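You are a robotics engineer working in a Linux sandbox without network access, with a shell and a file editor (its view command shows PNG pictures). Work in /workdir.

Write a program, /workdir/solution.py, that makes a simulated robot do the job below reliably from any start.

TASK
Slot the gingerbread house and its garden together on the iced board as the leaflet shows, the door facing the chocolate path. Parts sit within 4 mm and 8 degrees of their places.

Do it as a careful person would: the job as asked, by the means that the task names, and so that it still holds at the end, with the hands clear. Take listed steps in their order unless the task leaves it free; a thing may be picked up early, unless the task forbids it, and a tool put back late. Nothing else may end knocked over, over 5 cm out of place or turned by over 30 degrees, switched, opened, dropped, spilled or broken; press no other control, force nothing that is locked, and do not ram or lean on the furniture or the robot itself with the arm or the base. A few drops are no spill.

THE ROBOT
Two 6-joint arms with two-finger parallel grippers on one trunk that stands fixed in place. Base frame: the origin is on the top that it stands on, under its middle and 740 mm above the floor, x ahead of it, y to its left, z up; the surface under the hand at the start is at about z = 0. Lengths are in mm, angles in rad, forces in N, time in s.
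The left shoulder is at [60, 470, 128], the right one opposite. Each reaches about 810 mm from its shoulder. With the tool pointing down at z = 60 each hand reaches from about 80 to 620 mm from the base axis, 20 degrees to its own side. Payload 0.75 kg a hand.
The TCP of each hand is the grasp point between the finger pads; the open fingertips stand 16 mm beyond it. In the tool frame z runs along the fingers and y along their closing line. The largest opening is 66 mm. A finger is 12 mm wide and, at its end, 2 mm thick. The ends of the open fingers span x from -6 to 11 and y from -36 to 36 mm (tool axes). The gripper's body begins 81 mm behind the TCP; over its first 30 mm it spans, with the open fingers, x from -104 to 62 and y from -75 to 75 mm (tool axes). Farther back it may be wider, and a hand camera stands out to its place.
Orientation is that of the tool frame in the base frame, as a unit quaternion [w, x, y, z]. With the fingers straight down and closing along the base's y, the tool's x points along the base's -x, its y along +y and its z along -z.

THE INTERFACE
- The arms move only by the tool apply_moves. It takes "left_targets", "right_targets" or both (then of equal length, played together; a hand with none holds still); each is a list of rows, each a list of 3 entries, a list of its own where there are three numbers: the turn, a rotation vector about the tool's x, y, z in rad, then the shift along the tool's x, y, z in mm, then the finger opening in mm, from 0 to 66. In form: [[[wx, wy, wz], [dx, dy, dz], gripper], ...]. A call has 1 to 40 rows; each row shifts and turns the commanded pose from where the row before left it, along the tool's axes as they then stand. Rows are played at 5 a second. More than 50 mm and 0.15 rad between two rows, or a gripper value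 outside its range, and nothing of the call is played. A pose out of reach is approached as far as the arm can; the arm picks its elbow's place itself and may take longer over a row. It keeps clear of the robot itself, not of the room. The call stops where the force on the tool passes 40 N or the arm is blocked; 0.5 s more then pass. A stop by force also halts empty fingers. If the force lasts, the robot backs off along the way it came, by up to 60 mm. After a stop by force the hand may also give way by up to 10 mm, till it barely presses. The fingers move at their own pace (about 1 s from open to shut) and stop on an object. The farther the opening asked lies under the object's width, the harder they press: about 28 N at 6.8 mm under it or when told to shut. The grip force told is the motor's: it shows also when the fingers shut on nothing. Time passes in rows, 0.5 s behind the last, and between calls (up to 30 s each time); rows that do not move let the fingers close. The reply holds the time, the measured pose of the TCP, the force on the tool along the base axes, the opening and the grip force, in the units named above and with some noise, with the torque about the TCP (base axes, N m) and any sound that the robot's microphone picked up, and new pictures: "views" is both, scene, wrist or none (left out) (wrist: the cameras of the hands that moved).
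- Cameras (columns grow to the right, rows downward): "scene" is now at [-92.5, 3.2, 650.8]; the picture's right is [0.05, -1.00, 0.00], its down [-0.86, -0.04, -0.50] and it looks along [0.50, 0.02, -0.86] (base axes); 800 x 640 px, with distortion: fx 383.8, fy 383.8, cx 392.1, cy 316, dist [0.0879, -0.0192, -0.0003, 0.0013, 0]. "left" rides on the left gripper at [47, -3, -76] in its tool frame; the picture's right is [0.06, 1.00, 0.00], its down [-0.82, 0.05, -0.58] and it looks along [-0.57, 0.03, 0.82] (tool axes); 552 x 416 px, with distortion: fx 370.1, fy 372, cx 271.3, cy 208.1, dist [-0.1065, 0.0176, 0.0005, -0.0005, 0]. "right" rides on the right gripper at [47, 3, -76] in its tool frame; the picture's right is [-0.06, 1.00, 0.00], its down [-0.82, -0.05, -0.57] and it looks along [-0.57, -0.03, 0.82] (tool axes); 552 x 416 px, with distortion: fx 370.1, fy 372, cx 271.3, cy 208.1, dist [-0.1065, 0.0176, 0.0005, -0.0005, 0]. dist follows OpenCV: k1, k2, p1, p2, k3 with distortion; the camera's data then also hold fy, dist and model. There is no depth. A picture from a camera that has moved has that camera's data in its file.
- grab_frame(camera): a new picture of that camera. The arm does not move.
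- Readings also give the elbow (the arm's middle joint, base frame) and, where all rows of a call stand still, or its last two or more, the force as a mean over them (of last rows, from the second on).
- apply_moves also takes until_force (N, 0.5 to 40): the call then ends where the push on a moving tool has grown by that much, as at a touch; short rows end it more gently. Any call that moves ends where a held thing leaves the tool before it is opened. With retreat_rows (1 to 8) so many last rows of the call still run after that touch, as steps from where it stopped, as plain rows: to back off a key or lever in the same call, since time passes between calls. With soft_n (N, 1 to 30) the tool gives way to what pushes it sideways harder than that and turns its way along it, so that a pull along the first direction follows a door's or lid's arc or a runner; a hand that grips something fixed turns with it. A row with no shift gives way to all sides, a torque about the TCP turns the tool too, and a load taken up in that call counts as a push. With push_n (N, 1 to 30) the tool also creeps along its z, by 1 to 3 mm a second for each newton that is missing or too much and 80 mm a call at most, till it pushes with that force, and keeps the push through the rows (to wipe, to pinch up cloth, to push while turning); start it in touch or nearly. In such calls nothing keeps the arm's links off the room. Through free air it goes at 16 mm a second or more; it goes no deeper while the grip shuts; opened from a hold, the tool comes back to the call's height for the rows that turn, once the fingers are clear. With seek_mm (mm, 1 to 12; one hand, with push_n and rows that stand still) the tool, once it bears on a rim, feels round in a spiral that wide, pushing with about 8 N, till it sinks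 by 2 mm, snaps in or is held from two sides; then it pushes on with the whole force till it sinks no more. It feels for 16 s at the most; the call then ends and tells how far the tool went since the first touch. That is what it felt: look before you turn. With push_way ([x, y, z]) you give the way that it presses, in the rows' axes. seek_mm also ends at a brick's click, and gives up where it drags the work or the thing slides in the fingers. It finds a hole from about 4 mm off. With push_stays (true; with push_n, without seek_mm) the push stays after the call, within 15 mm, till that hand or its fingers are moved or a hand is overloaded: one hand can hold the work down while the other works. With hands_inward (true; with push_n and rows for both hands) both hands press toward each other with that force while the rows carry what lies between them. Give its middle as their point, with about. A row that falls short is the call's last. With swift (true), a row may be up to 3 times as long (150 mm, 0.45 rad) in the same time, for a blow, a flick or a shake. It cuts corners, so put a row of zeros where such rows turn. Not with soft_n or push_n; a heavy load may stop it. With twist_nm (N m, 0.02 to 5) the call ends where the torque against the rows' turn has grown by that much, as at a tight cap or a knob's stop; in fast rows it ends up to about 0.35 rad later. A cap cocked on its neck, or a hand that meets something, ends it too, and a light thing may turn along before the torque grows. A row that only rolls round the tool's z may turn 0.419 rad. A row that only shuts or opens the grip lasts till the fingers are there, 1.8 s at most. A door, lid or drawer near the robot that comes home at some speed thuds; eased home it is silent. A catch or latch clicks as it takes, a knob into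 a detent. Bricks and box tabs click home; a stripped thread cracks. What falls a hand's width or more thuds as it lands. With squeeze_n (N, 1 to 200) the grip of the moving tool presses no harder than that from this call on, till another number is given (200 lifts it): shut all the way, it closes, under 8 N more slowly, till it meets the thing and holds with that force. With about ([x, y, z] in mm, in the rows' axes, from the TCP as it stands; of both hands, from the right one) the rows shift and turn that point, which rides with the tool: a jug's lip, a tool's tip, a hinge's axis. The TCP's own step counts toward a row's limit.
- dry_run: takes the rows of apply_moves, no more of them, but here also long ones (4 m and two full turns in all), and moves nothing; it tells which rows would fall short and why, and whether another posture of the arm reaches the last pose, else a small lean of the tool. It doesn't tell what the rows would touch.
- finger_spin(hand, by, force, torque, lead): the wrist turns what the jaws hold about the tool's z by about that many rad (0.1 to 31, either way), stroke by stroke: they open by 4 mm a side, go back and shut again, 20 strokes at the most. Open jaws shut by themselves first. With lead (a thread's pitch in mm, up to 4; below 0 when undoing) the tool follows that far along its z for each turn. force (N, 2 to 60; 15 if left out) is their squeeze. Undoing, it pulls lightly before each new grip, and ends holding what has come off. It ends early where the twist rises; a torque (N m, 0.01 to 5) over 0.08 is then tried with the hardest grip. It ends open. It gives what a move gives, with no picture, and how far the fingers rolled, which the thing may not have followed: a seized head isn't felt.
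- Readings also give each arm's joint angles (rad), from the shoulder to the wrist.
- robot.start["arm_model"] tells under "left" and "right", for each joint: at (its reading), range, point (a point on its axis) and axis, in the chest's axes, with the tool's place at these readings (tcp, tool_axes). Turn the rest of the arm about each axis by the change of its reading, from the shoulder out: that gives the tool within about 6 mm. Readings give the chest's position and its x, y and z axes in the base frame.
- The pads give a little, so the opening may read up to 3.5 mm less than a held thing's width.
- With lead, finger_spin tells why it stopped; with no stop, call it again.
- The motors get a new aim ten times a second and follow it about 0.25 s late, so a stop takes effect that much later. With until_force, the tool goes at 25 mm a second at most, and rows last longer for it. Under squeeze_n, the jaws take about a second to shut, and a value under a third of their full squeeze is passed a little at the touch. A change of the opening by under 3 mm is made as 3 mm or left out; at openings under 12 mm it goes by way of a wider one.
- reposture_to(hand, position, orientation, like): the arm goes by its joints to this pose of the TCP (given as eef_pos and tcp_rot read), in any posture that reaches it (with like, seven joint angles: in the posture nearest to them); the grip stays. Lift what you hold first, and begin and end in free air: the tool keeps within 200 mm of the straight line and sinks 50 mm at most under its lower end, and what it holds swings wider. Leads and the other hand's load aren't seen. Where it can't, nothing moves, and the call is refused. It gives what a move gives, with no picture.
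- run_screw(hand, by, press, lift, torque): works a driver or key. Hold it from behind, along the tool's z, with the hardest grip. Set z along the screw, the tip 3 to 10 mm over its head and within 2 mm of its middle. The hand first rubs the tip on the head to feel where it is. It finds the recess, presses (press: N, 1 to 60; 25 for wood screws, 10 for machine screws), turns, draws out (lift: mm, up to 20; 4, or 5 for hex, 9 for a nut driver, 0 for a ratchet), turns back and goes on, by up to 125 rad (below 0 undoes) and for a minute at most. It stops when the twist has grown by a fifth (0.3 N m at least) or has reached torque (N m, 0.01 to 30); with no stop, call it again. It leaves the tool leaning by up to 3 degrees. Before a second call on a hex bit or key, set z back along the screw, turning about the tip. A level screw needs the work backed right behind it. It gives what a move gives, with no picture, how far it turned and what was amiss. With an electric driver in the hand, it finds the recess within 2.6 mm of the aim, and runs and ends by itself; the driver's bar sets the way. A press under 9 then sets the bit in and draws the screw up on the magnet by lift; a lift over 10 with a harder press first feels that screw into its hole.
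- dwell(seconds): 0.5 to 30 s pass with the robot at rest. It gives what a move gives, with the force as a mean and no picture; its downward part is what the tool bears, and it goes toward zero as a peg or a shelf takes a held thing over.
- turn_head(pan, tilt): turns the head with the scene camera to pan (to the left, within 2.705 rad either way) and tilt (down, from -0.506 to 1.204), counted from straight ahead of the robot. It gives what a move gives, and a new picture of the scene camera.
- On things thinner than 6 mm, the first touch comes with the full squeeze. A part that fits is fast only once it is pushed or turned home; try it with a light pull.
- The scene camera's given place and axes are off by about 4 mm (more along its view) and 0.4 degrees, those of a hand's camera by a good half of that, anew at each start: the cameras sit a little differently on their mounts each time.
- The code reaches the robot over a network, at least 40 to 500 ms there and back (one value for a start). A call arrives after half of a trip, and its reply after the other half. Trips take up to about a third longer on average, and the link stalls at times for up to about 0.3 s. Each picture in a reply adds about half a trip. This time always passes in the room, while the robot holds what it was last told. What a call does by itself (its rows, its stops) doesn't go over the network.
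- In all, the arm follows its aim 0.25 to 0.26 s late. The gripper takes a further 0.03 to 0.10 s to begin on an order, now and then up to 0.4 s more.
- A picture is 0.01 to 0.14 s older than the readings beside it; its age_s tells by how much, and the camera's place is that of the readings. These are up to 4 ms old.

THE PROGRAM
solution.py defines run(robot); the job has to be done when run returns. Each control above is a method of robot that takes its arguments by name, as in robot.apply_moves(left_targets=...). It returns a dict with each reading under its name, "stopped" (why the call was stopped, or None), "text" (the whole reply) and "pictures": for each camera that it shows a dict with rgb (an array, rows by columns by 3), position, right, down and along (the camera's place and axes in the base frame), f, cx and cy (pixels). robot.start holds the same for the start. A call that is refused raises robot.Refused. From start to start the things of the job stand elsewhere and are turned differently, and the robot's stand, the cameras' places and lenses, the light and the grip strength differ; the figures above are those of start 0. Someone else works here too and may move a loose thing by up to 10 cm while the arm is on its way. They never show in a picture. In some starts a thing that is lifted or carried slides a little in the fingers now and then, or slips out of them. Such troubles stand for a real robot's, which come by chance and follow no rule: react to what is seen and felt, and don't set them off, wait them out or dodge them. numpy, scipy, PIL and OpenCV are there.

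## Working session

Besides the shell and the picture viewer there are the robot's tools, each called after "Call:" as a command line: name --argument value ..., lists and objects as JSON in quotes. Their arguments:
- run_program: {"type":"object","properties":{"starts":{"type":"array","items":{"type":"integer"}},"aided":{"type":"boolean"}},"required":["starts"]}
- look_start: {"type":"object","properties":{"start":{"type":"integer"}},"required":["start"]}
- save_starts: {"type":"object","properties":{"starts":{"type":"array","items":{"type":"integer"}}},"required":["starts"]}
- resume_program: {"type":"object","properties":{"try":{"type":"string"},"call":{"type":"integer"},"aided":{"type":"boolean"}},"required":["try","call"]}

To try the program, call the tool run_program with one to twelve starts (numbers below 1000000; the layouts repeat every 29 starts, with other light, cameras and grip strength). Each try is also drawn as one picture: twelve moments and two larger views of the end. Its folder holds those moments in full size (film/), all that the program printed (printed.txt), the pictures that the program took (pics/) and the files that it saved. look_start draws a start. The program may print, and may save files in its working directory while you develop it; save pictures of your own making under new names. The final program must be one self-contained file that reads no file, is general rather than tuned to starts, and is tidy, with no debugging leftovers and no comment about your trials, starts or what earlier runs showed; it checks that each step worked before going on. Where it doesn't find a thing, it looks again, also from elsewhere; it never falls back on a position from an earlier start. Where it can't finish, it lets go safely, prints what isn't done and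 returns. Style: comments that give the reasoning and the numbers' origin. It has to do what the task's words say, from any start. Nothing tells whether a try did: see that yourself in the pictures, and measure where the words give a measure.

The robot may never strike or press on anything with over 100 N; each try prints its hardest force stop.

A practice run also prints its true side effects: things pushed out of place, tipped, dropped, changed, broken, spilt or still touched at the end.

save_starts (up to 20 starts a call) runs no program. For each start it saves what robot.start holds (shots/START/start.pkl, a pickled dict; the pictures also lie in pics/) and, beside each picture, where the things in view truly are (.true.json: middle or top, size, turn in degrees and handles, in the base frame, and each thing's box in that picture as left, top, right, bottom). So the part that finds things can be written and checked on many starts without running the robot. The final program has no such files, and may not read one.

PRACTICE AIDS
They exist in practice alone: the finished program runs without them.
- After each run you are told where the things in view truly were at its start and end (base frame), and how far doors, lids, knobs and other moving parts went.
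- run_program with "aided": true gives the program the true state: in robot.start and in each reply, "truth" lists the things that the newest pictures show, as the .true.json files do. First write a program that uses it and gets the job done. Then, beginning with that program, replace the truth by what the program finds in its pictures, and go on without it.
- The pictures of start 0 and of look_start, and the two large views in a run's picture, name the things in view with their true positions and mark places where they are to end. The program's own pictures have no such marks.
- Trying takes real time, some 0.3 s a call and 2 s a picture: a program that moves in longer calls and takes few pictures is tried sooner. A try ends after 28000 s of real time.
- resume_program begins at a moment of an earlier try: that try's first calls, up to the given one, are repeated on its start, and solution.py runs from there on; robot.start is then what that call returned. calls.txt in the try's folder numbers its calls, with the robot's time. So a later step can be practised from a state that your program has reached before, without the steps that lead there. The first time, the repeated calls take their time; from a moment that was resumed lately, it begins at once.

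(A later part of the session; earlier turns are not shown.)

Call:
run_program --starts '[203,204,205,206,207,208,209,210]'

```text
start 203: the program ran to its end; ended at 9334 s after 3693 calls; force stops 0; side effects: gb snowman broken; picture: runs/098_start203/film.png
truly, at the start (base frame, mm): iced house board middle [325.0, 35.0, 13.0], turned -90.0 degrees; gingerbread side wall middle [299.0, 388.0, 54.0], turned -80.0 degrees; door gable middle [348.0, 396.0, 67.0], turned -80.0 degrees; gingerbread roof panel middle [265.0, -363.0, 32.0], turned 7.0 degrees; biscuit tree middle [418.0, 287.0, 56.0], turned -80.0 degrees; biscuit fence middle [399.0, -218.0, 33.0], turned -83.0 degrees; lollipop middle [267.0, -155.0, 5.0], turned 137.0 degrees; gingerbread side wall middle [250.0, 379.0, 54.0], turned -80.0 degrees; window gable middle [397.0, 405.0, 67.0], turned -80.0 degrees; gingerbread roof panel middle [384.0, -349.0, 32.0], turned 7.0 degrees; biscuit tree middle [369.0, 278.0, 56.0], turned -80.0 degrees; biscuit fence middle [349.0, -224.0, 33.0], turned -83.0 degrees; lollipop middle [390.0, -118.0, 31.0], turned 138.0 degrees; gingerbread chimney middle [295.0, -227.0, 41.0], turned -94.0 degrees; gingerbread man middle [319.0, 270.0, 54.0], turned -80.0 degrees; biscuit snowman middle [270.0, 261.0, 54.0], turned -80.0 degrees
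truly, at the end (base frame, mm): iced house board middle [325.0, 35.0, 13.0], turned -90.0 degrees; gingerbread side wall middle [360.0, -10.0, 60.0], turned -180.0 degrees; door gable middle [320.0, 35.0, 85.0], turned 90.0 degrees; gingerbread roof panel middle [361.0, -11.0, 127.0], turned -89.0 degrees; biscuit tree middle [385.0, 152.0, 62.0], turned -91.0 degrees; biscuit fence middle [225.0, 133.0, 39.0], turned -90.0 degrees; lollipop middle [250.0, 71.0, 51.0], turned 87.0 degrees; gingerbread side wall middle [360.0, 80.0, 60.0], turned -180.0 degrees; window gable middle [400.0, 36.0, 85.0], turned -89.0 degrees; gingerbread roof panel middle [361.0, 82.0, 127.0], turned 91.0 degrees; biscuit tree middle [385.0, -81.0, 62.0], turned -90.0 degrees; biscuit fence middle [225.0, -63.0, 39.0], turned 90.0 degrees; lollipop middle [250.0, -1.0, 51.0], turned 88.0 degrees; gingerbread chimney middle [360.0, 35.0, 165.0], turned -89.0 degrees; gingerbread man middle [280.0, 147.0, 60.0], turned -90.0 degrees; biscuit snowman middle [-14656.0, 14044.0, -60694.0], turned -81.0 degrees
Trying again: the snowman is not seen where it should be.
Trying again: no snowman can be brought to its place.
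Trying again: no snowman can be brought to its place.
Trying again: no snowman can be brought to its place.
Trying again: no snowman can be brought to its place.
Trying again: no snowman can be brought to its place.
Trying again: no snowman can be brought to its place.
Trying again: no snowman can be brought to its place.
Trying again: no snowman can be brought to its place.
Trying again: no snowman can be brought to its place.
Trying again: no snowman can be brought to its place.
Trying again: no snowman can be brought to its place.
Trying again: no snowman can be brought to its place.
Trying again: no snowman can be brought to its place.
Trying again: no snowman can be brought to its place.
Trying again: no snowman can be brought to its place.
Trying again: the right arm stopped: out of reach.
Trying again: no snowman can be brought to its place.
Trying again: no snowman can be brought to its place.
Trying again: no snowman can be brought to its place.
Trying again: no snowman can be brought to its place.
Trying again: no snowman can be brought to its place.
Trying again: no snowman can be brought to its place.
Trying again: no snowman can be brought to its place.
Trying again: no snowman can be brought to its place.
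Not in place: snowman.

start 204: the program ran to its end; ended at 2743 s after 1553 calls; force stops 0; side effects: none; picture: runs/098_start204/film.png
truly, at the start (base frame, mm): iced house board middle [343.0, 42.0, 13.0], turned -92.0 degrees; gingerbread side wall middle [319.0, 402.0, 54.0], turned -91.0 degrees; door gable middle [369.0, 401.0, 67.0], turned -91.0 degrees; gingerbread roof panel middle [265.0, -325.0, 32.0], turned 0.0 degrees; biscuit tree middle [417.0, 280.0, 56.0], turned -91.0 degrees; biscuit fence middle [415.0, -197.0, 33.0], turned -90.0 degrees; lollipop middle [463.0, -172.0, 5.0], turned 32.0 degrees; gingerbread side wall middle [269.0, 403.0, 54.0], turned -91.0 degrees; window gable middle [419.0, 400.0, 67.0], turned -91.0 degrees; gingerbread roof panel middle [385.0, -325.0, 32.0], turned 0.0 degrees; biscuit tree middle [367.0, 281.0, 56.0], turned -91.0 degrees; biscuit fence middle [365.0, -197.0, 33.0], turned -90.0 degrees; lollipop middle [310.0, -222.0, 45.0], turned -90.0 degrees; gingerbread chimney middle [229.0, -188.0, 41.0], turned 16.0 degrees; gingerbread man middle [317.0, 282.0, 54.0], turned -91.0 degrees; biscuit snowman middle [267.0, 283.0, 54.0], turned -91.0 degrees
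truly, at the end (base frame, mm): iced house board middle [343.0, 42.0, 13.0], turned -92.0 degrees; gingerbread side wall middle [376.0, -5.0, 60.0], turned 178.0 degrees; door gable middle [338.0, 41.0, 85.0], turned 88.0 degrees; gingerbread roof panel middle [376.0, -7.0, 127.0], turned -92.0 degrees; biscuit tree middle [407.0, 155.0, 62.0], turned -92.0 degrees; biscuit fence middle [246.0, 144.0, 39.0], turned -92.0 degrees; lollipop middle [267.0, 9.0, 51.0], turned 86.0 degrees; gingerbread side wall middle [379.0, 85.0, 60.0], turned 178.0 degrees; window gable middle [417.0, 38.0, 85.0], turned -92.0 degrees; gingerbread roof panel middle [380.0, 86.0, 127.0], turned 88.0 degrees; biscuit tree middle [398.0, -77.0, 62.0], turned -92.0 degrees; biscuit fence middle [239.0, -52.0, 39.0], turned -92.0 degrees; lollipop middle [269.0, 80.0, 51.0], turned 87.0 degrees; gingerbread chimney middle [377.0, 40.0, 165.0], turned 88.0 degrees; gingerbread man middle [302.0, 155.0, 60.0], turned -92.0 degrees; biscuit snowman middle [294.0, -68.0, 60.0], turned 88.0 degrees
The house and its garden are built.

start 205: the program ran to its end; ended at 3340 s after 1793 calls; force stops 0; side effects: none; picture: runs/098_start205/film.png
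truly, at the start (base frame, mm): iced house board middle [325.0, 37.0, 13.0], turned -89.0 degrees; gingerbread side wall middle [319.0, 385.0, 54.0], turned -87.0 degrees; door gable middle [369.0, 387.0, 67.0], turned -87.0 degrees; gingerbread roof panel middle [265.0, -325.0, 32.0], turned 0.0 degrees; biscuit tree middle [425.0, 270.0, 56.0], turned -87.0 degrees; biscuit fence middle [415.0, -197.0, 33.0], turned -90.0 degrees; lollipop middle [454.0, -167.0, 5.0], turned 19.0 degrees; gingerbread side wall middle [269.0, 382.0, 54.0], turned -87.0 degrees; window gable middle [419.0, 390.0, 67.0], turned -87.0 degrees; gingerbread roof panel middle [385.0, -325.0, 32.0], turned 0.0 degrees; biscuit tree middle [375.0, 267.0, 56.0], turned -87.0 degrees; biscuit fence middle [365.0, -197.0, 33.0], turned -90.0 degrees; lollipop middle [484.0, -205.0, 5.0], turned -32.0 degrees; gingerbread chimney middle [245.0, -195.0, 41.0], turned -90.0 degrees; gingerbread man middle [325.0, 265.0, 54.0], turned -87.0 degrees; biscuit snowman middle [275.0, 262.0, 54.0], turned -87.0 degrees
truly, at the end (base frame, mm): iced house board middle [325.0, 37.0, 13.0], turned -89.0 degrees; gingerbread side wall middle [361.0, -7.0, 60.0], turned -179.0 degrees; door gable middle [320.0, 37.0, 85.0], turned 91.0 degrees; gingerbread roof panel middle [361.0, -9.0, 127.0], turned -89.0 degrees; biscuit tree middle [384.0, 153.0, 62.0], turned -89.0 degrees; biscuit fence middle [224.0, 134.0, 39.0], turned -89.0 degrees; lollipop middle [250.0, 69.0, 51.0], turned 93.0 degrees; gingerbread side wall middle [359.0, 83.0, 60.0], turned -179.0 degrees; window gable middle [400.0, 38.0, 85.0], turned -89.0 degrees; gingerbread roof panel middle [359.0, 84.0, 127.0], turned 91.0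 degrees; biscuit tree middle [386.0, -79.0, 62.0], turned -90.0 degrees; biscuit fence middle [226.0, -62.0, 39.0], turned -89.0 degrees; lollipop middle [250.0, 0.0, 51.0], turned -86.0 degrees; gingerbread chimney middle [359.0, 38.0, 165.0], turned 91.0 degrees; gingerbread man middle [279.0, 149.0, 60.0], turned -90.0 degrees; biscuit snowman middle [281.0, -75.0, 60.0], turned -90.0 degrees
Trying again: the lollipop is not where it was.
Trying again: the lollipop did not stay where it was put.
The house and its garden are built.

start 206: the program ran to its end; ended at 2924 s after 1678 calls; force stops 0; side effects: none; picture: runs/098_start206/film.png
truly, at the start (base frame, mm): iced house board middle [347.0, 32.0, 13.0], turned 83.0 degrees; gingerbread side wall middle [337.0, 394.0, 54.0], turned -92.0 degrees; door gable middle [387.0, 393.0, 67.0], turned -92.0 degrees; gingerbread roof panel middle [268.0, -385.0, 32.0], turned 3.0 degrees; biscuit tree middle [434.0, 272.0, 56.0], turned -92.0 degrees; biscuit fence middle [411.0, -250.0, 33.0], turned -87.0 degrees; lollipop middle [305.0, -227.0, 45.0], turned -87.0 degrees; gingerbread side wall middle [287.0, 396.0, 54.0], turned -92.0 degrees; window gable middle [437.0, 392.0, 67.0], turned -92.0 degrees; gingerbread roof panel middle [415.0, -404.0, 32.0], turned 178.0 degrees; biscuit tree middle [384.0, 273.0, 56.0], turned -92.0 degrees; biscuit fence middle [361.0, -253.0, 33.0], turned -87.0 degrees; lollipop middle [308.0, -280.0, 45.0], turned -87.0 degrees; gingerbread chimney middle [256.0, -228.0, 41.0], turned -77.0 degrees; gingerbread man middle [334.0, 274.0, 54.0], turned -92.0 degrees; biscuit snowman middle [284.0, 276.0, 54.0], turned -92.0 degrees
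truly, at the end (base frame, mm): iced house board middle [347.0, 32.0, 13.0], turned 83.0 degrees; gingerbread side wall middle [307.0, -8.0, 60.0], turned 173.0 degrees; door gable middle [352.0, 32.0, 85.0], turned 83.0 degrees; gingerbread roof panel middle [308.0, -10.0, 127.0], turned -97.0 degrees; biscuit tree middle [302.0, 155.0, 62.0], turned -96.0 degrees; biscuit fence middle [459.0, 117.0, 39.0], turned 83.0 degrees; lollipop middle [417.0, -13.0, 51.0], turned -96.0 degrees; gingerbread side wall middle [318.0, 81.0, 60.0], turned -7.0 degrees; window gable middle [273.0, 41.0, 85.0], turned -97.0 degrees; gingerbread roof panel middle [318.0, 83.0, 127.0], turned 83.0 degrees; biscuit tree middle [273.0, -75.0, 62.0], turned -96.0 degrees; biscuit fence middle [434.0, -78.0, 39.0], turned 83.0 degrees; gingerbread chimney middle [314.0, 36.0, 165.0], turned 83.0 degrees; gingerbread man middle [378.0, -85.0, 60.0], turned -96.0 degrees; biscuit snowman middle [405.0, 137.0, 60.0], turned 83.0 degrees; roof rack middle [326.0, -334.0, 9.0], turned -87.0 degrees
The house and its garden are built.

start 207: the program ran to its end; ended at 2703 s after 1582 calls; force stops 0; side effects: none; picture: runs/098_start207/film.png
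truly, at the start (base frame, mm): iced house board middle [329.0, 42.0, 13.0], turned -89.0 degrees; gingerbread side wall middle [328.0, 401.0, 54.0], turned -93.0 degrees; door gable middle [378.0, 398.0, 67.0], turned -93.0 degrees; gingerbread roof panel middle [267.0, -322.0, 32.0], turned 4.0 degrees; biscuit tree middle [421.0, 275.0, 56.0], turned -93.0 degrees; biscuit fence middle [409.0, -184.0, 33.0], turned -86.0 degrees; lollipop middle [463.0, -125.0, 5.0], turned 146.0 degrees; gingerbread side wall middle [279.0, 404.0, 54.0], turned -93.0 degrees; window gable middle [428.0, 395.0, 67.0], turned -93.0 degrees; gingerbread roof panel middle [391.0, -359.0, 32.0], turned 3.0 degrees; biscuit tree middle [372.0, 278.0, 56.0], turned -93.0 degrees; biscuit fence middle [359.0, -187.0, 33.0], turned -86.0 degrees; lollipop middle [305.0, -216.0, 45.0], turned -86.0 degrees; gingerbread chimney middle [259.0, -212.0, 41.0], turned -37.0 degrees; gingerbread man middle [322.0, 281.0, 54.0], turned -93.0 degrees; biscuit snowman middle [272.0, 284.0, 54.0], turned -93.0 degrees
truly, at the end (base frame, mm): iced house board middle [329.0, 42.0, 13.0], turned -89.0 degrees; gingerbread side wall middle [365.0, -2.0, 60.0], turned -179.0 degrees; door gable middle [324.0, 42.0, 85.0], turned 92.0 degrees; gingerbread roof panel middle [366.0, -4.0, 127.0], turned -88.0 degrees; biscuit tree middle [388.0, 159.0, 62.0], turned -89.0 degrees; biscuit fence middle [230.0, -58.0, 39.0], turned 91.0 degrees; lollipop middle [254.0, 5.0, 51.0], turned 95.0 degrees; gingerbread side wall middle [363.0, 88.0, 60.0], turned -179.0 degrees; window gable middle [404.0, 44.0, 85.0], turned -88.0 degrees; gingerbread roof panel middle [363.0, 89.0, 127.0], turned 92.0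 degrees; biscuit tree middle [391.0, -73.0, 62.0], turned -89.0 degrees; biscuit fence middle [227.0, 139.0, 39.0], turned -89.0 degrees; lollipop middle [256.0, 80.0, 51.0], turned 94.0 degrees; gingerbread chimney middle [363.0, 43.0, 165.0], turned 92.0 degrees; gingerbread man middle [282.0, 153.0, 60.0], turned -89.0 degrees; biscuit snowman middle [285.0, -71.0, 60.0], turned 91.0 degrees
The house and its garden are built.

start 208: the program ran to its end; ended at 2558 s after 1768 calls; force stops 0; side effects: none; picture: runs/098_start208/film.png
truly, at the start (base frame, mm): iced house board middle [334.0, 46.0, 13.0], turned -91.0 degrees; gingerbread side wall middle [330.0, 389.0, 54.0], turned -92.0 degrees; door gable middle [380.0, 387.0, 67.0], turned -92.0 degrees; gingerbread roof panel middle [265.0, -325.0, 32.0], turned 0.0 degrees; biscuit tree middle [425.0, 265.0, 56.0], turned -92.0 degrees; biscuit fence middle [415.0, -197.0, 33.0], turned -90.0 degrees; lollipop middle [326.0, -120.0, 27.0], turned -40.0 degrees; gingerbread side wall middle [280.0, 391.0, 54.0], turned -92.0 degrees; window gable middle [430.0, 385.0, 67.0], turned -92.0 degrees; gingerbread roof panel middle [412.0, -375.0, 32.0], turned 162.0 degrees; biscuit tree middle [375.0, 267.0, 56.0], turned -92.0 degrees; biscuit fence middle [365.0, -197.0, 33.0], turned -90.0 degrees; lollipop middle [472.0, -221.0, 5.0], turned -28.0 degrees; gingerbread chimney middle [216.0, -176.0, 41.0], turned 95.0 degrees; gingerbread man middle [325.0, 269.0, 54.0], turned -92.0 degrees; biscuit snowman middle [275.0, 271.0, 54.0], turned -92.0 degrees
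truly, at the end (base frame, mm): iced house board middle [334.0, 46.0, 13.0], turned -91.0 degrees; gingerbread side wall middle [368.0, 0.0, 60.0], turned 179.0 degrees; door gable middle [329.0, 46.0, 85.0], turned 89.0 degrees; gingerbread roof panel middle [367.0, -1.0, 127.0], turned -91.0 degrees; biscuit tree middle [397.0, 160.0, 62.0], turned -92.0 degrees; biscuit fence middle [232.0, -50.0, 39.0], turned -91.0 degrees; lollipop middle [260.0, 83.0, 51.0], turned -91.0 degrees; gingerbread side wall middle [370.0, 90.0, 60.0], turned 179.0 degrees; window gable middle [409.0, 44.0, 85.0], turned -91.0 degrees; gingerbread roof panel middle [370.0, 92.0, 127.0], turned 89.0 degrees; biscuit tree middle [391.0, -72.0, 62.0], turned -91.0 degrees; biscuit fence middle [237.0, 147.0, 39.0], turned -91.0 degrees; lollipop middle [258.0, 12.0, 51.0], turned -90.0 degrees; gingerbread chimney middle [368.0, 45.0, 165.0], turned -91.0 degrees; gingerbread man middle [292.0, 158.0, 60.0], turned -91.0 degrees; biscuit snowman middle [286.0, -65.0, 60.0], turned -91.0 degrees
The house and its garden are built.

start 209: the program ran to its end; ended at 3034 s after 1819 calls; force stops 0; side effects: none; picture: runs/098_start209/film.png
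truly, at the start (base frame, mm): iced house board middle [325.0, 35.0, 13.0], turned -90.0 degrees; gingerbread side wall middle [329.0, 406.0, 54.0], turned -95.0 degrees; door gable middle [378.0, 401.0, 67.0], turned -95.0 degrees; gingerbread roof panel middle [270.0, -384.0, 32.0], turned 11.0 degrees; biscuit tree middle [418.0, 277.0, 56.0], turned -95.0 degrees; biscuit fence middle [394.0, -231.0, 33.0], turned -79.0 degrees; lollipop middle [243.0, -173.0, 5.0], turned -30.0 degrees; gingerbread side wall middle [279.0, 410.0, 54.0], turned -95.0 degrees; window gable middle [428.0, 397.0, 67.0], turned -95.0 degrees; gingerbread roof panel middle [388.0, -362.0, 32.0], turned 11.0 degrees; biscuit tree middle [368.0, 282.0, 56.0], turned -95.0 degrees; biscuit fence middle [345.0, -240.0, 33.0], turned -79.0 degrees; lollipop middle [295.0, -275.0, 45.0], turned -79.0 degrees; gingerbread chimney middle [286.0, -220.0, 41.0], turned -75.0 degrees; gingerbread man middle [318.0, 286.0, 54.0], turned -95.0 degrees; biscuit snowman middle [268.0, 290.0, 54.0], turned -95.0 degrees
truly, at the end (base frame, mm): iced house board middle [325.0, 35.0, 13.0], turned -90.0 degrees; gingerbread side wall middle [360.0, -10.0, 60.0], turned -180.0 degrees; door gable middle [320.0, 35.0, 85.0], turned 90.0 degrees; gingerbread roof panel middle [361.0, -11.0, 127.0], turned -90.0 degrees; biscuit tree middle [385.0, 151.0, 62.0], turned -91.0 degrees; biscuit fence middle [225.0, 134.0, 39.0], turned -90.0 degrees; lollipop middle [250.0, -1.0, 51.0], turned -89.0 degrees; gingerbread side wall middle [360.0, 80.0, 60.0], turned -180.0 degrees; window gable middle [400.0, 35.0, 85.0], turned -90.0 degrees; gingerbread roof panel middle [360.0, 81.0, 127.0], turned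 90.0 degrees; biscuit tree middle [385.0, -81.0, 62.0], turned -90.0 degrees; biscuit fence middle [225.0, -63.0, 39.0], turned -90.0 degrees; lollipop middle [250.0, 71.0, 51.0], turned 92.0 degrees; gingerbread chimney middle [360.0, 35.0, 165.0], turned 90.0 degrees; gingerbread man middle [280.0, 147.0, 60.0], turned -90.0 degrees; biscuit snowman middle [280.0, -77.0, 60.0], turned 89.0 degrees
The house and its garden are built.

start 210: the program ran to its end; ended at 2394 s after 1503 calls; force stops 0; side effects: none; picture: runs/098_start210/film.png
truly, at the start (base frame, mm): iced house board middle [315.0, -4.0, 13.0], turned -1.0 degrees; gingerbread side wall middle [313.0, 364.0, 54.0], turned -98.0 degrees; door gable middle [363.0, 357.0, 67.0], turned -98.0 degrees; gingerbread roof panel middle [265.0, -325.0, 32.0], turned 0.0 degrees; biscuit tree middle [397.0, 232.0, 56.0], turned -98.0 degrees; biscuit fence middle [415.0, -197.0, 33.0], turned -90.0 degrees; lollipop middle [310.0, -169.0, 45.0], turned -90.0 degrees; gingerbread side wall middle [264.0, 370.0, 54.0], turned -98.0 degrees; window gable middle [412.0, 351.0, 67.0], turned -98.0 degrees; gingerbread roof panel middle [385.0, -325.0, 32.0], turned 0.0 degrees; biscuit tree middle [347.0, 238.0, 56.0], turned -98.0 degrees; biscuit fence middle [365.0, -197.0, 33.0], turned -90.0 degrees; lollipop middle [268.0, -135.0, 11.0], turned -119.0 degrees; gingerbread chimney middle [483.0, -150.0, 19.0], turned 9.0 degrees; gingerbread man middle [297.0, 245.0, 54.0], turned -98.0 degrees; biscuit snowman middle [248.0, 251.0, 54.0], turned -98.0 degrees
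truly, at the end (base frame, mm): iced house board middle [315.0, -4.0, 13.0], turned -1.0 degrees; gingerbread side wall middle [270.0, 32.0, 60.0], turned -91.0 degrees; door gable middle [314.0, -9.0, 85.0], turned 179.0 degrees; gingerbread roof panel middle [361.0, 32.0, 127.0], turned -1.0 degrees; biscuit tree middle [431.0, 55.0, 62.0], turned -1.0 degrees; biscuit fence middle [215.0, -102.0, 39.0], turned 179.0 degrees; lollipop middle [350.0, -80.0, 51.0], turned 0.0 degrees; gingerbread side wall middle [360.0, 31.0, 60.0], turned 89.0 degrees; window gable middle [315.0, 71.0, 85.0], turned -1.0 degrees; gingerbread roof panel middle [461.0, -284.0, 27.0], turned -6.0 degrees; biscuit tree middle [200.0, 58.0, 62.0], turned -1.0 degrees; biscuit fence middle [412.0, -105.0, 39.0], turned -1.0 degrees; lollipop middle [278.0, -79.0, 51.0], turned -2.0 degrees; gingerbread chimney middle [483.0, -150.0, 19.0], turned 9.0 degrees; gingerbread man middle [202.0, -48.0, 60.0], turned -1.0 degrees; biscuit snowman middle [427.0, -50.0, 60.0], turned -179.0 degrees
Trying again: the left arm stopped: stopped in row 18 (left hand): the arm was blocked; the commanded pose is now the measured one.
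Trying again: the left arm stopped: stopped in row 34 (left hand): the arm was blocked; the commanded pose is now the measured one.
Trying again: the right arm stopped: stopped in row 12 (right hand): the held thing left the tool; the commanded pose is now the measured one.
Trying again: no roof panel can be brought to its place.
Trying again: no roof panel can be brought to its place.
Trying again: no roof panel can be brought to its place.
Trying again: no roof panel can be brought to its place.
Trying again: no roof panel can be brought to its place.
Trying again: no roof panel can be brought to its place.
Trying again: no roof panel can be brought to its place.
Trying again: no roof panel can be brought to its place.
Trying again: no roof panel can be brought to its place.
Trying again: no roof panel can be brought to its place.
Trying again: no roof panel can be brought to its place.
Trying again: no roof panel can be brought to its place.
Trying again: no roof panel can be brought to its place.
Trying again: no roof panel can be brought to its place.
Trying again: no roof panel can be brought to its place.
Trying again: no roof panel can be brought to its place.
Trying again: no roof panel can be brought to its place.
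Trying again: no roof panel can be brought to its place.
Trying again: no roof panel can be brought to its place.
Trying again: no roof panel can be brought to its place.
Trying again: no roof panel can be brought to its place.
Trying again: no roof panel can be brought to its place.
Trying again: no roof panel can be brought to its place.
Trying again: no roof panel can be brought to its place.
Not in place: roof panel, chimney.
```

```bash
cd /workdir && ls runs/098_start203 | head; ls runs/098_start203/pics | wc -l; cat src/80_job.py
```

```text
calls.txt
film
film.png
pics
printed.txt
solution.py
2250
# --------------------------------------------------------------------------- building

IN_HAND = (3, 1.5, 3), (3, 5, 3)        # mm and degrees by which a part may have moved in the fingers
HOPS = [(0, 0), (0, 0), (0, 1.5), (0, -1.5), (1.5, 0), (-1.5, 0)]     # mm aside for each try at a slot


class Descent:
    """A held part's way down into its place, by the latest measure of both."""

    def __init__(self, arm, place, board):
        self.arm, self.part, self.place, self.board = arm, arm.load, place, board
        self.up, self.top = place.up(place.goal(board)), place.depth + HOVER
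        self.brink = min(self.top - 6, place.entry + 12)        # the height at which it is lined up

    def point(self):
        return apply(self.part.local, self.place.point)

    def tool(self, height, move=np.eye(4)):
        """The tool's pose with the part so high over its place, and moved so in its own axes."""
        return shift(height * self.up) @ self.place.goal(self.board) @ move @ inverse(self.part.local)

    def miss(self):
        return self.arm.miss(self.tool(0), self.point())

    def rise_to(self, height):
        self.arm.slide(shift((height + self.miss() @ self.up) * self.up) @ self.arm.T, self.point(), self.up, 7)

    def sink(self, height, move):
        return self.arm.slide(self.tool(height, move), self.point(), -self.up, 5, self.place.entry - height)

    def straight(self, aside):
        self.arm.settle(self.tool(self.brink, aside), self.point(), self.up)
        self.sink(0, aside)

    def corner_first(self, aside, tilt):
        """A slot leaves 0.5 mm at each end. A long foot that meets the bevel there swings in the fingers toward
        that end and jams. So the low corner goes 4 mm below the bevel, 2.5 mm from its end, and then up against it."""
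        arm, point, height = self.arm, self.point(), SLOT_DEPTH - BEVEL
        sense, drop = np.sign(tilt), self.part.kind.foot / 2 * np.sin(abs(tilt) * DEG)
        short, long = (aside @ shift(along * sense * X) @ spin(Y, tilt) for along in (-2, 1.5))
        arm.settle(self.tool(self.brink, short), point, self.up)
        if arm.slide(self.tool(height, short), point, -self.up, 5, BEVEL + drop) > 2.5:
            return
        arm.slide(self.tool(height, long), point, sense * self.place.goal(self.board)[:3, 0], 3)
        # As the part comes level the hand turns on by 3 mm at the foot, which keeps the corner against that end.
        pinch = apply(inverse(self.part.local), PINCH)

        def swing(share):
            return shift(pinch) @ pose(rot(Y, -3 * share * sense / pinch[2])) @ shift(-pinch)

        def levelled(share):
            return aside @ shift((1.5 - share) * sense * X) @ spin(Y, (1 - share) * tilt) @ swing(share)

        ends = np.array([self.tool(height, long), self.tool(4, levelled(1))])
        turns = norm(turn_of(inverse(ends[0]) @ ends[1])), np.ptp(solve_joints(arm.side, ends), axis=0).max()
        for share in np.linspace(0, 1, int(max(turns[0] / 2, turns[1] / 3) / DEG) + 2)[1:]:     # 2 degrees, or 3 in a joint
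            arm.nudge(self.tool(height + share * (4 - height), levelled(share)), point, self.up, 0)
        self.sink(0, levelled(1))
        self.part.T = self.part.T @ inverse(swing(1))


class Builder(Team):
    """Takes parts and slots them in."""

    def stand_off(self, arm, tool, least, opening, solids):
        """How far back along its axis the hand begins or ends a straight run to tool:
        least mm, or up to 42 more where that is farther from other things."""
        backs = least + np.arange(0, 43, 6)
        q = solve_joints(arm.side, tool @ shift(np.outer(-backs, Z)))
        gap = np.where(joint_room(q) > 0, clearance(arm.side, q, opening, solids), -FAR)
        passable = np.minimum.accumulate(gap) >= min(gap[0], 6) - 1
        return backs[np.argmax(np.minimum(gap, 22) * passable - 99 * ~passable)]

    def opening_for(self, arm, part, grip):
        """As wide as the neighbours and the part's own notches allow, so that the fingers pass it with room to spare."""
        tools, solids = part.T @ grip["T"] @ shift(np.outer([0, -0.5, -1], grip["back"] * Z)), self.obstacles(arm, part)
        options = np.minimum(grip["width"] + SPARE + np.array([0, 3, 6, 10]), 66)
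        gap = [min(clearance(arm.side, solve_joints(arm.side, tools), opening, solids).min(),
                   gaps(hand_at(tools, opening), 0, part.solids()).min()) for opening in options]
        return options[np.argmax(gap + options / 100)]

    def take(self, arm, part, grip):
        """Looks at a resting part from close by, grips it and lifts it."""
        room, tool = self.room, part.T @ grip["T"]
        self.make_way(arm, solve_joints(arm.side, np.array([tool, shift(lift_of(part)) @ tool])))
        opening = self.opening_for(arm, part, grip)
        back = self.stand_off(arm, tool, grip["back"], opening, self.obstacles(arm))
        self.go(arm, solve_joints(arm.side, tool @ shift(-back * Z)), opening)
        views = [self.look(arm)]
        if part.parent in (room.rack, room.tray):
            room.refit(views, part.parent)
        if not self.pinpoint(views, part, shift(part.middle()), (2.5, 2.5, 1), 2.5):
            room.lose(part)
            raise Trouble(f"the {part.name} is not where it was")
        # Beside a flat part the fingertips go right down to the ground, and may well meet it early.
        flat = part.kind.lies(part.T)
        tool = shift(-2.5 * flat * Z) @ part.T @ grip["T"]
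        way, lift, arm.grip = tool[:3, 2], lift_of(part), grip
        arm.settle(tool @ shift(-back * Z), PINCH, way)
        if arm.slide(tool, PINCH, way, 10, grip["back"] - 8) < 4 + 5 * flat:
            arm.grasp(grip["width"])
        if not grip["width"] - 4.5 < arm.gap < grip["width"] + 3:
            arm.set_opening(opening)
            self.back_off(arm)
            raise Trouble(f"the fingers missed the {part.name}")
        room.pick(part, arm)
        if arm.slide(shift(lift) @ arm.T, PINCH, unit(lift), 7) > HOVER - 3:
            self.let_go(arm)
            raise Trouble(f"the {part.name} does not come free")

    def let_go(self, arm):
        part, arm.load = arm.load, None
        self.room.note(part)
        grip = arm.grip.copy()
        grip["T"] = inverse(part.T) @ arm.T
        arm.set_opening(self.opening_for(arm, part, grip))
        self.back_off(arm)

    def back_off(self, arm):
        """Draws the open fingers straight back from a part."""
        back = self.stand_off(arm, arm.T, arm.grip["back"], arm.opening, self.obstacles(arm))
        arm.slide(arm.T @ shift(-back * Z), PINCH, -arm.T[:3, 2], 10)
        arm.grip = None

    def measure(self, views, part, place, frame, shifts, turns):
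        """Finds the part and those it sits on, all relative to the board as the same pictures show it.
        A camera that does not see the board may be some mm astray, so it is first lined up by the part."""
        room, anchors = self.room, place.bearers()
        firm = [view for view in views if self.register(view)] or list(views)
        doubts = [camera_doubt(view) for view in firm] + [Doubt(a, shift(a.middle()), 0.7, 0.7) for a in anchors]
        if anchors:
            fit(firm, [room.board] + anchors, room.things(), doubts)
        if not self.pinpoint(firm, part, frame, shifts, turns):
            return False
        loose = [view for view in views if view not in firm and self.line_up(view, part)]
        firm, doubts = firm + loose, doubts + [Doubt(view, view.T, 3, 0.3) for view in loose]
        fit(firm, [part, room.board] + anchors, room.things(), doubts + [Doubt(part, frame, shifts, turns)])
        return True

    def watch(self, arm, part, place, count, keep_clear, shifts, turns):
        """Measures a part at its place by this hand's picture and count of the other hand's, or more if need be."""
        landmarks = [self.room.board] + place.bearers()
        frame = arm.T @ shift(PINCH) if arm.load else shift(part.middle())
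        views = [self.look(arm)]
        for more in (count, 1, 1):
            views = self.observe(self.other(arm), part, more, landmarks, views, keep_clear)
            if self.measure(views, part, place, frame, shifts, turns):
                return
        raise Trouble(f"the {part.name} is not seen where it should be")

    def tilt_for(self, way):
        """The tilt in degrees, to the roomier side, that puts the corners of a long foot
        up to 8.6 mm apart in height; 0 where the part is to go in straight."""
        arm, part, place = way.arm, way.part, way.place
        pinch = apply(inverse(part.local), PINCH)
        if place.flat or place.anchors or part.kind.foot < 40 or arm.grip["width"] != 8 or pinch[2] < 25:
            return 0
        tilts = np.array([-1, 1]) * min(8.6 / part.kind.foot / DEG, 8)
        q = solve_joints(arm.side, way.tool(SLOT_DEPTH - BEVEL, spin(Y, tilts)))
        space = np.minimum(clearance(arm.side, q, arm.gap, solids_of(self.room.things(part))), 100 * joint_room(q) + 6)
        # Near a straight elbow or wrist, joints have to undo each other's moves, and the foot would lurch in the slot.
        space *= (q[:, 2] > 1) & (q[:, 4] > 0.55)
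        return tilts[space.argmax()] * (space.max() > 1)

    def insert(self, arm, place):
        """Holds the part over its place, has the other hand look at it from two sides, and lowers it."""
        room, part = self.room, arm.load
        goal = place.goal(room.board)
        costs = place_costs(arm.side, part.kind, goal, place, arm.held_by(), solids_of(room.things(part)), 0.06)
        if np.isinf(costs).all():
            raise Trouble(f"the {part.name} cannot be put there by this grip")
        part.T = part.T @ part.kind.turns[costs.argmin()]
        way = Descent(arm, place, room.board)
        tilt = self.tilt_for(way)
        course = solve_joints(arm.side, np.array([way.tool(way.top), way.tool(0), way.tool(way.brink, spin(Y, tilt)),
                                                  way.tool(0) @ shift(-(arm.grip["back"] + 30) * Z)]))
        self.make_way(arm, course)
        self.go(arm, course[0])
        sweep = [solid for q in course[1:] for solid in arm_solids(arm.side, q, arm.gap + 17)] + part.solids(goal)
        self.watch(arm, part, place, 2, sweep, *IN_HAND)
        try:
            entered = False
            for attempt, hop in enumerate(HOPS):
                aside = shift(np.r_[hop, 0] * (not place.flat))
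                if entered:
                    way.sink(0, np.eye(4))
                elif tilt and attempt % 2 == 0:
                    way.corner_first(aside, tilt)
                else:
                    way.straight(aside)
                self.watch(arm, part, place, 1, sweep, 1.5, 3)
                # Where try after try ends alike, the measure is more likely to be off than the part.
                short = way.miss() @ -way.up
                if short < min(2 + 2 * attempt, 4.5) and norm(way.miss()) < (4 + attempt if place in room.places else 8):
                    break
                # Once it has entered, it may only have slid in the fingers.
                entered = not entered and short < place.entry - 4 and arm.askew(way.tool(0)) < 3.5
                if not entered:
                    way.rise_to(way.brink)
                    self.watch(arm, part, place, 2, sweep, 1.5, 3)
            else:
                raise Trouble(f"the {part.name} does not go in")
        except Trouble:
            way.rise_to(way.top)
            raise
        self.let_go(arm)
        if not self.measure([self.look(arm), self.look(self.other(arm))], part, place, shift(part.middle()), 1.5, 2):
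            room.lose(part)
            raise Trouble(f"the {part.name} did not stay where it was put")
        room.note(part)

    def find_in_hand(self, arm):
        """Seeks the held part, also however it may have swung about the pinch, and tells if it was seen.
        The arms may disagree by some mm, so each guess is judged with the other one's camera lined up by it."""
        part, pinch, others = arm.load, arm.T @ shift(PINCH), self.room.things(arm.load)
        views = self.observe(self.other(arm), part, 2, views=[self.look(arm)], distances=(200, 260))
        moves = shift(grid(np.arange(-12, 13, 4), [0], np.arange(-12, 25, 4)))[:, None] @ spin(Y, np.arange(0, 360, 6))
        rolls = spin(Z, np.arange(0, 180, 30) if part.name == "lollipop" else [0])
        poses = ((pinch @ moves @ inverse(pinch) @ part.T).reshape(-1, 1, 4, 4) @ rolls).reshape(-1, 4, 4)
        before, results = part.T, []
        hunt(views, part, others, poses, 2.5, 5, np.inf)
        for favour, part.T in ((0.05, before), (0, part.T)):
            own, *helpers = map(copy.copy, views)
            locate([own], part, others, Doubt(part, pinch, *IN_HAND))
            doubts = [Doubt(view, view.T, 3, 0.3) for view in helpers if self.line_up(view, part)]
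            fit([own, *helpers], [part], others, doubts + [Doubt(part, pinch, *IN_HAND)])
            results.append((joint_support([own, *helpers], part, others) + favour, part.T))
        support, T = max(results, key=lambda result: result[0])
        part.T = T if support > 0.52 else before
        return support > 0.52

    def dangle(self, arm):
        """A pinch on the rim may let a large part swing down, so that is lifted by its whole length and looked at."""
        length = norm(apply(arm.load.local, arm.load.shape.skin) - PINCH).max()
        q = solve_joints(arm.side, shift(np.linspace(0 * Z, length * Z, 6)) @ arm.T)
        arm.travel(q[:2 + np.logical_and.accumulate(joint_room(q[2:]) > 0).sum()])
        if not self.find_in_hand(arm):
            raise Trouble(f"the {arm.load.name} is not seen in the hand")

    def lay_down(self, arm):
        """Lowers whatever the hand holds to 2 mm over open table, and lets go."""
        solids = self.obstacles(arm)
        spots = grid(np.arange(110, 540, 25), np.arange(-360, 361, 30), [30])
        free = gaps(spots[:, None], 50, solids + FURNITURE[1:] + SHOULDER_ZONES)
        tools = pose(rot(Z, np.arange(4) * np.pi / 2) @ np.diag([-1., 1, -1]), spots[:, None] + 110 * Z)
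        high, low = (solve_joints(arm.side, shift(-down * Z) @ tools).reshape(-1, 6) for down in (0, 120))
        cost = norm((high - arm.q) * LEVER) / 50 - np.repeat(free, 4)
        best = np.argmin(np.where(np.minimum(joint_room(high), joint_room(low)) > 0.05, cost, np.inf))
        self.go(arm, high[best])
        lowest = min(apply(arm.load.T, arm.load.shape.skin)[:, 2].min(), apply(arm.T, FINGER_TIP)[:, 2].min())
        arm.slide(shift((2 - lowest) * Z) @ arm.T, PINCH, -Z, 5)
        self.room.lose(arm.load)
        arm.load = arm.grip = None
        arm.set_opening(66)
        arm.travel([arm.q, high[best]])

    def dislodge(self, part):
        """Makes room round a lying part that no grip gets at, and tells if there was a way to try that."""
        room = self.room
        shove = find_shove(room, part)
        stroke = find_sweep(room, part) if shove is NO_STROKE else shove
        if stroke is NO_STROKE:
            return False
        arm, down, way = self.arms[stroke.side == "right"], stroke.tool[:3, 2], unit(stroke.move)
        self.go(arm, solve_joints(arm.side, stroke.tool @ shift(-60 * Z)), 0)
        arm.settle(stroke.tool @ shift(-60 * Z), PINCH, down)
        try:
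            arrived = arm.slide(stroke.tool, PINCH, down, 8, 22) < 4
            if arrived and stroke is shove:
                # The tray takes more force than small steps build up, so this is one move.
                start = arm.T
                room.shoves.append(way)
                arm.travel(solve_joints(arm.side, shift(np.linspace(0, stroke.move, 5)) @ start))
                room.tray.T = shift((-arm.miss(start, PINCH) @ way - 4) * way) @ room.tray.T
            elif arrived:
                arm.slide(shift(stroke.move) @ stroke.tool, PINCH, way, 10)
        finally:
            arm.slide(shift(-4 * way) @ arm.T, PINCH, -way, 4)
            arm.slide(arm.T @ shift(-60 * Z), PINCH, -down, 10)
            room.lose(part)
        return True

    def carry(self, place, parts, aside=False):
        """Takes the handiest of these parts one leg along its route to the place."""
        held = [arm.load for arm in self.arms if arm.load]
        routes = [(find_route(self.room, part, place, aside), part) for part in held or parts]
        route, part = min(routes, key=lambda option: option[0].cost, default=(NO_ROUTE, None))
        if route is NO_ROUTE:
            if held:
                self.lay_down(part.holder())
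            elif not any(self.dislodge(part) for part in parts if part.kind.lies(part.T)):
                raise Trouble(f"no {place.name} can be brought to its place")
            return self.survey()
        arm = self.arms[route.side == "right"]
        if not held:
            self.take(arm, part, route.grip)
            if part.kind.can_lie and arm.grip["width"] > 8 and twisting(part.kind, part.T, arm.T) > 1.2:
                return self.dangle(arm)
        self.insert(arm, route.target)

    def recover(self):
        """Gets the hands out of wherever they stopped and looks at everything anew."""
        for arm in self.arms:
            if arm.load:
                arm.rest(5)
                if arm.gap < arm.grip["width"] / 2:
                    self.room.lose(arm.load)
                    arm.load = None
            if arm.grip is not None and not arm.load:
                arm.set_opening(min(max(arm.opening, arm.grip["width"] + SPARE), 66))
                self.back_off(arm)
        self.find_fittings()
        for arm in self.arms:
            if arm.load and not self.find_in_hand(arm):
                self.lay_down(arm)
        self.survey()

    def persist(self, finished, step):
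        """Repeats a step till its aim is reached or it has gone wrong four times, and ends with empty hands."""
        troubles, upset = 0, False
        for _ in range(12):
            try:
                if upset or self.misplaced(self.overview()):
                    self.recover()
                upset = False
                if troubles >= 4:
                    for arm in self.arms:
                        if arm.load:
                            self.lay_down(arm)
                    return
                if not finished():
                    step()
                if finished():
                    return
            except Trouble as trouble:
                print(f"Trying again: {trouble}.")
                troubles, upset = troubles + 1, True

    def clear_board(self):
        """Lollipops that have fallen on or beside the board are laid aside while a hand can still get at them."""
        room = self.room
        place = next(place for place in room.places if place.name == "lollipop")

        def strays():
            return [part for part in room.parts if part.name == place.name and part.known and room.in_the_way(part)]

        for count in reversed(range(len(strays()))):
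            self.persist(lambda: len(strays()) <= count, lambda: self.carry(place, strays(), aside=True))

    def fill(self, place):
        room = self.room
        earlier = room.places[:room.places.index(place)]

        def spares():
            return [part for part in room.parts if part.name == place.name and part.known and part.place not in earlier]

        # A part that bears others stays where it is.
        self.persist(lambda: place.done(room.board) or not place.ready() or place.part and room.bears(place),
                     lambda: self.carry(place, [place.part] if place.part else spares()))

    def inspect(self):
        """Measures all that is on the board once more, since later work may have knocked it.
        Each part has to be in two pictures; what seems amiss in them gets three closer ones."""
        room, views = self.room, []
        for place in [place for place in room.places if place.part]:
            part = place.part
            sights = [view for view in views if len(view.visible_marks(part, room.things())) > 30][-3:]
            for count, distances, doubt in ((2 - len(sights), (230, 290), 1.5), (3, (150, 210), 3)):
                if count > 0:
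                    sights = self.observe(self.nearest_arm(part.middle()), part, count, [room.board], sights, (), distances)
                    views += [view for view in sights if view not in views]
                seen = self.measure(sights, part, place, shift(part.middle()), doubt, 1.5 * doubt)
                if seen and place.done(room.board):
                    break
            else:
                if seen:
                    room.note(part)
                elif not room.bears(place) and sum(view.support(part, room.things())[1] for view in sights) > 60:
                    room.lose(part)

    def build(self):
        """Goes through the leaflet, and again for what could not be done or has come undone."""
        room = self.room
        retry(self.begin)
        retry(self.survey)
        room.put_in_order()
        self.clear_board()
        for _ in range(3):
            for step in room.steps:
                for place in 2 * step:      # what was hemmed in may be free once the rest of its step is done
                    if not place.done(room.board):
                        self.fill(place)
            retry(self.recover)
            retry(self.inspect)
            if all(place.done(room.board) for place in room.places):
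                return

    def withdraw(self):
        """Ends with empty hands, well clear of the work."""
        for arm in self.arms:
            with contextlib.suppress(Trouble):
                if arm.load:
                    retry(self.lay_down, arm)
                retry(self.go, arm, PARK[arm.side], 66)


def retry(step, *arguments):
    for _ in range(2):
        try:
            return step(*arguments)
        except Trouble as trouble:
            print(f"Trying again: {trouble}.")
    return step(*arguments)


def run(robot):
    builder = Builder(robot)
    try:
        builder.build()
    except Trouble as trouble:
        print(f"Giving up: {trouble}.")
    builder.withdraw()
    missing = [place.name for place in builder.room.places if not place.done(builder.room.board)]
    print("Not in place: " + ", ".join(missing) + "." if missing else "The house and its garden are built.")
```

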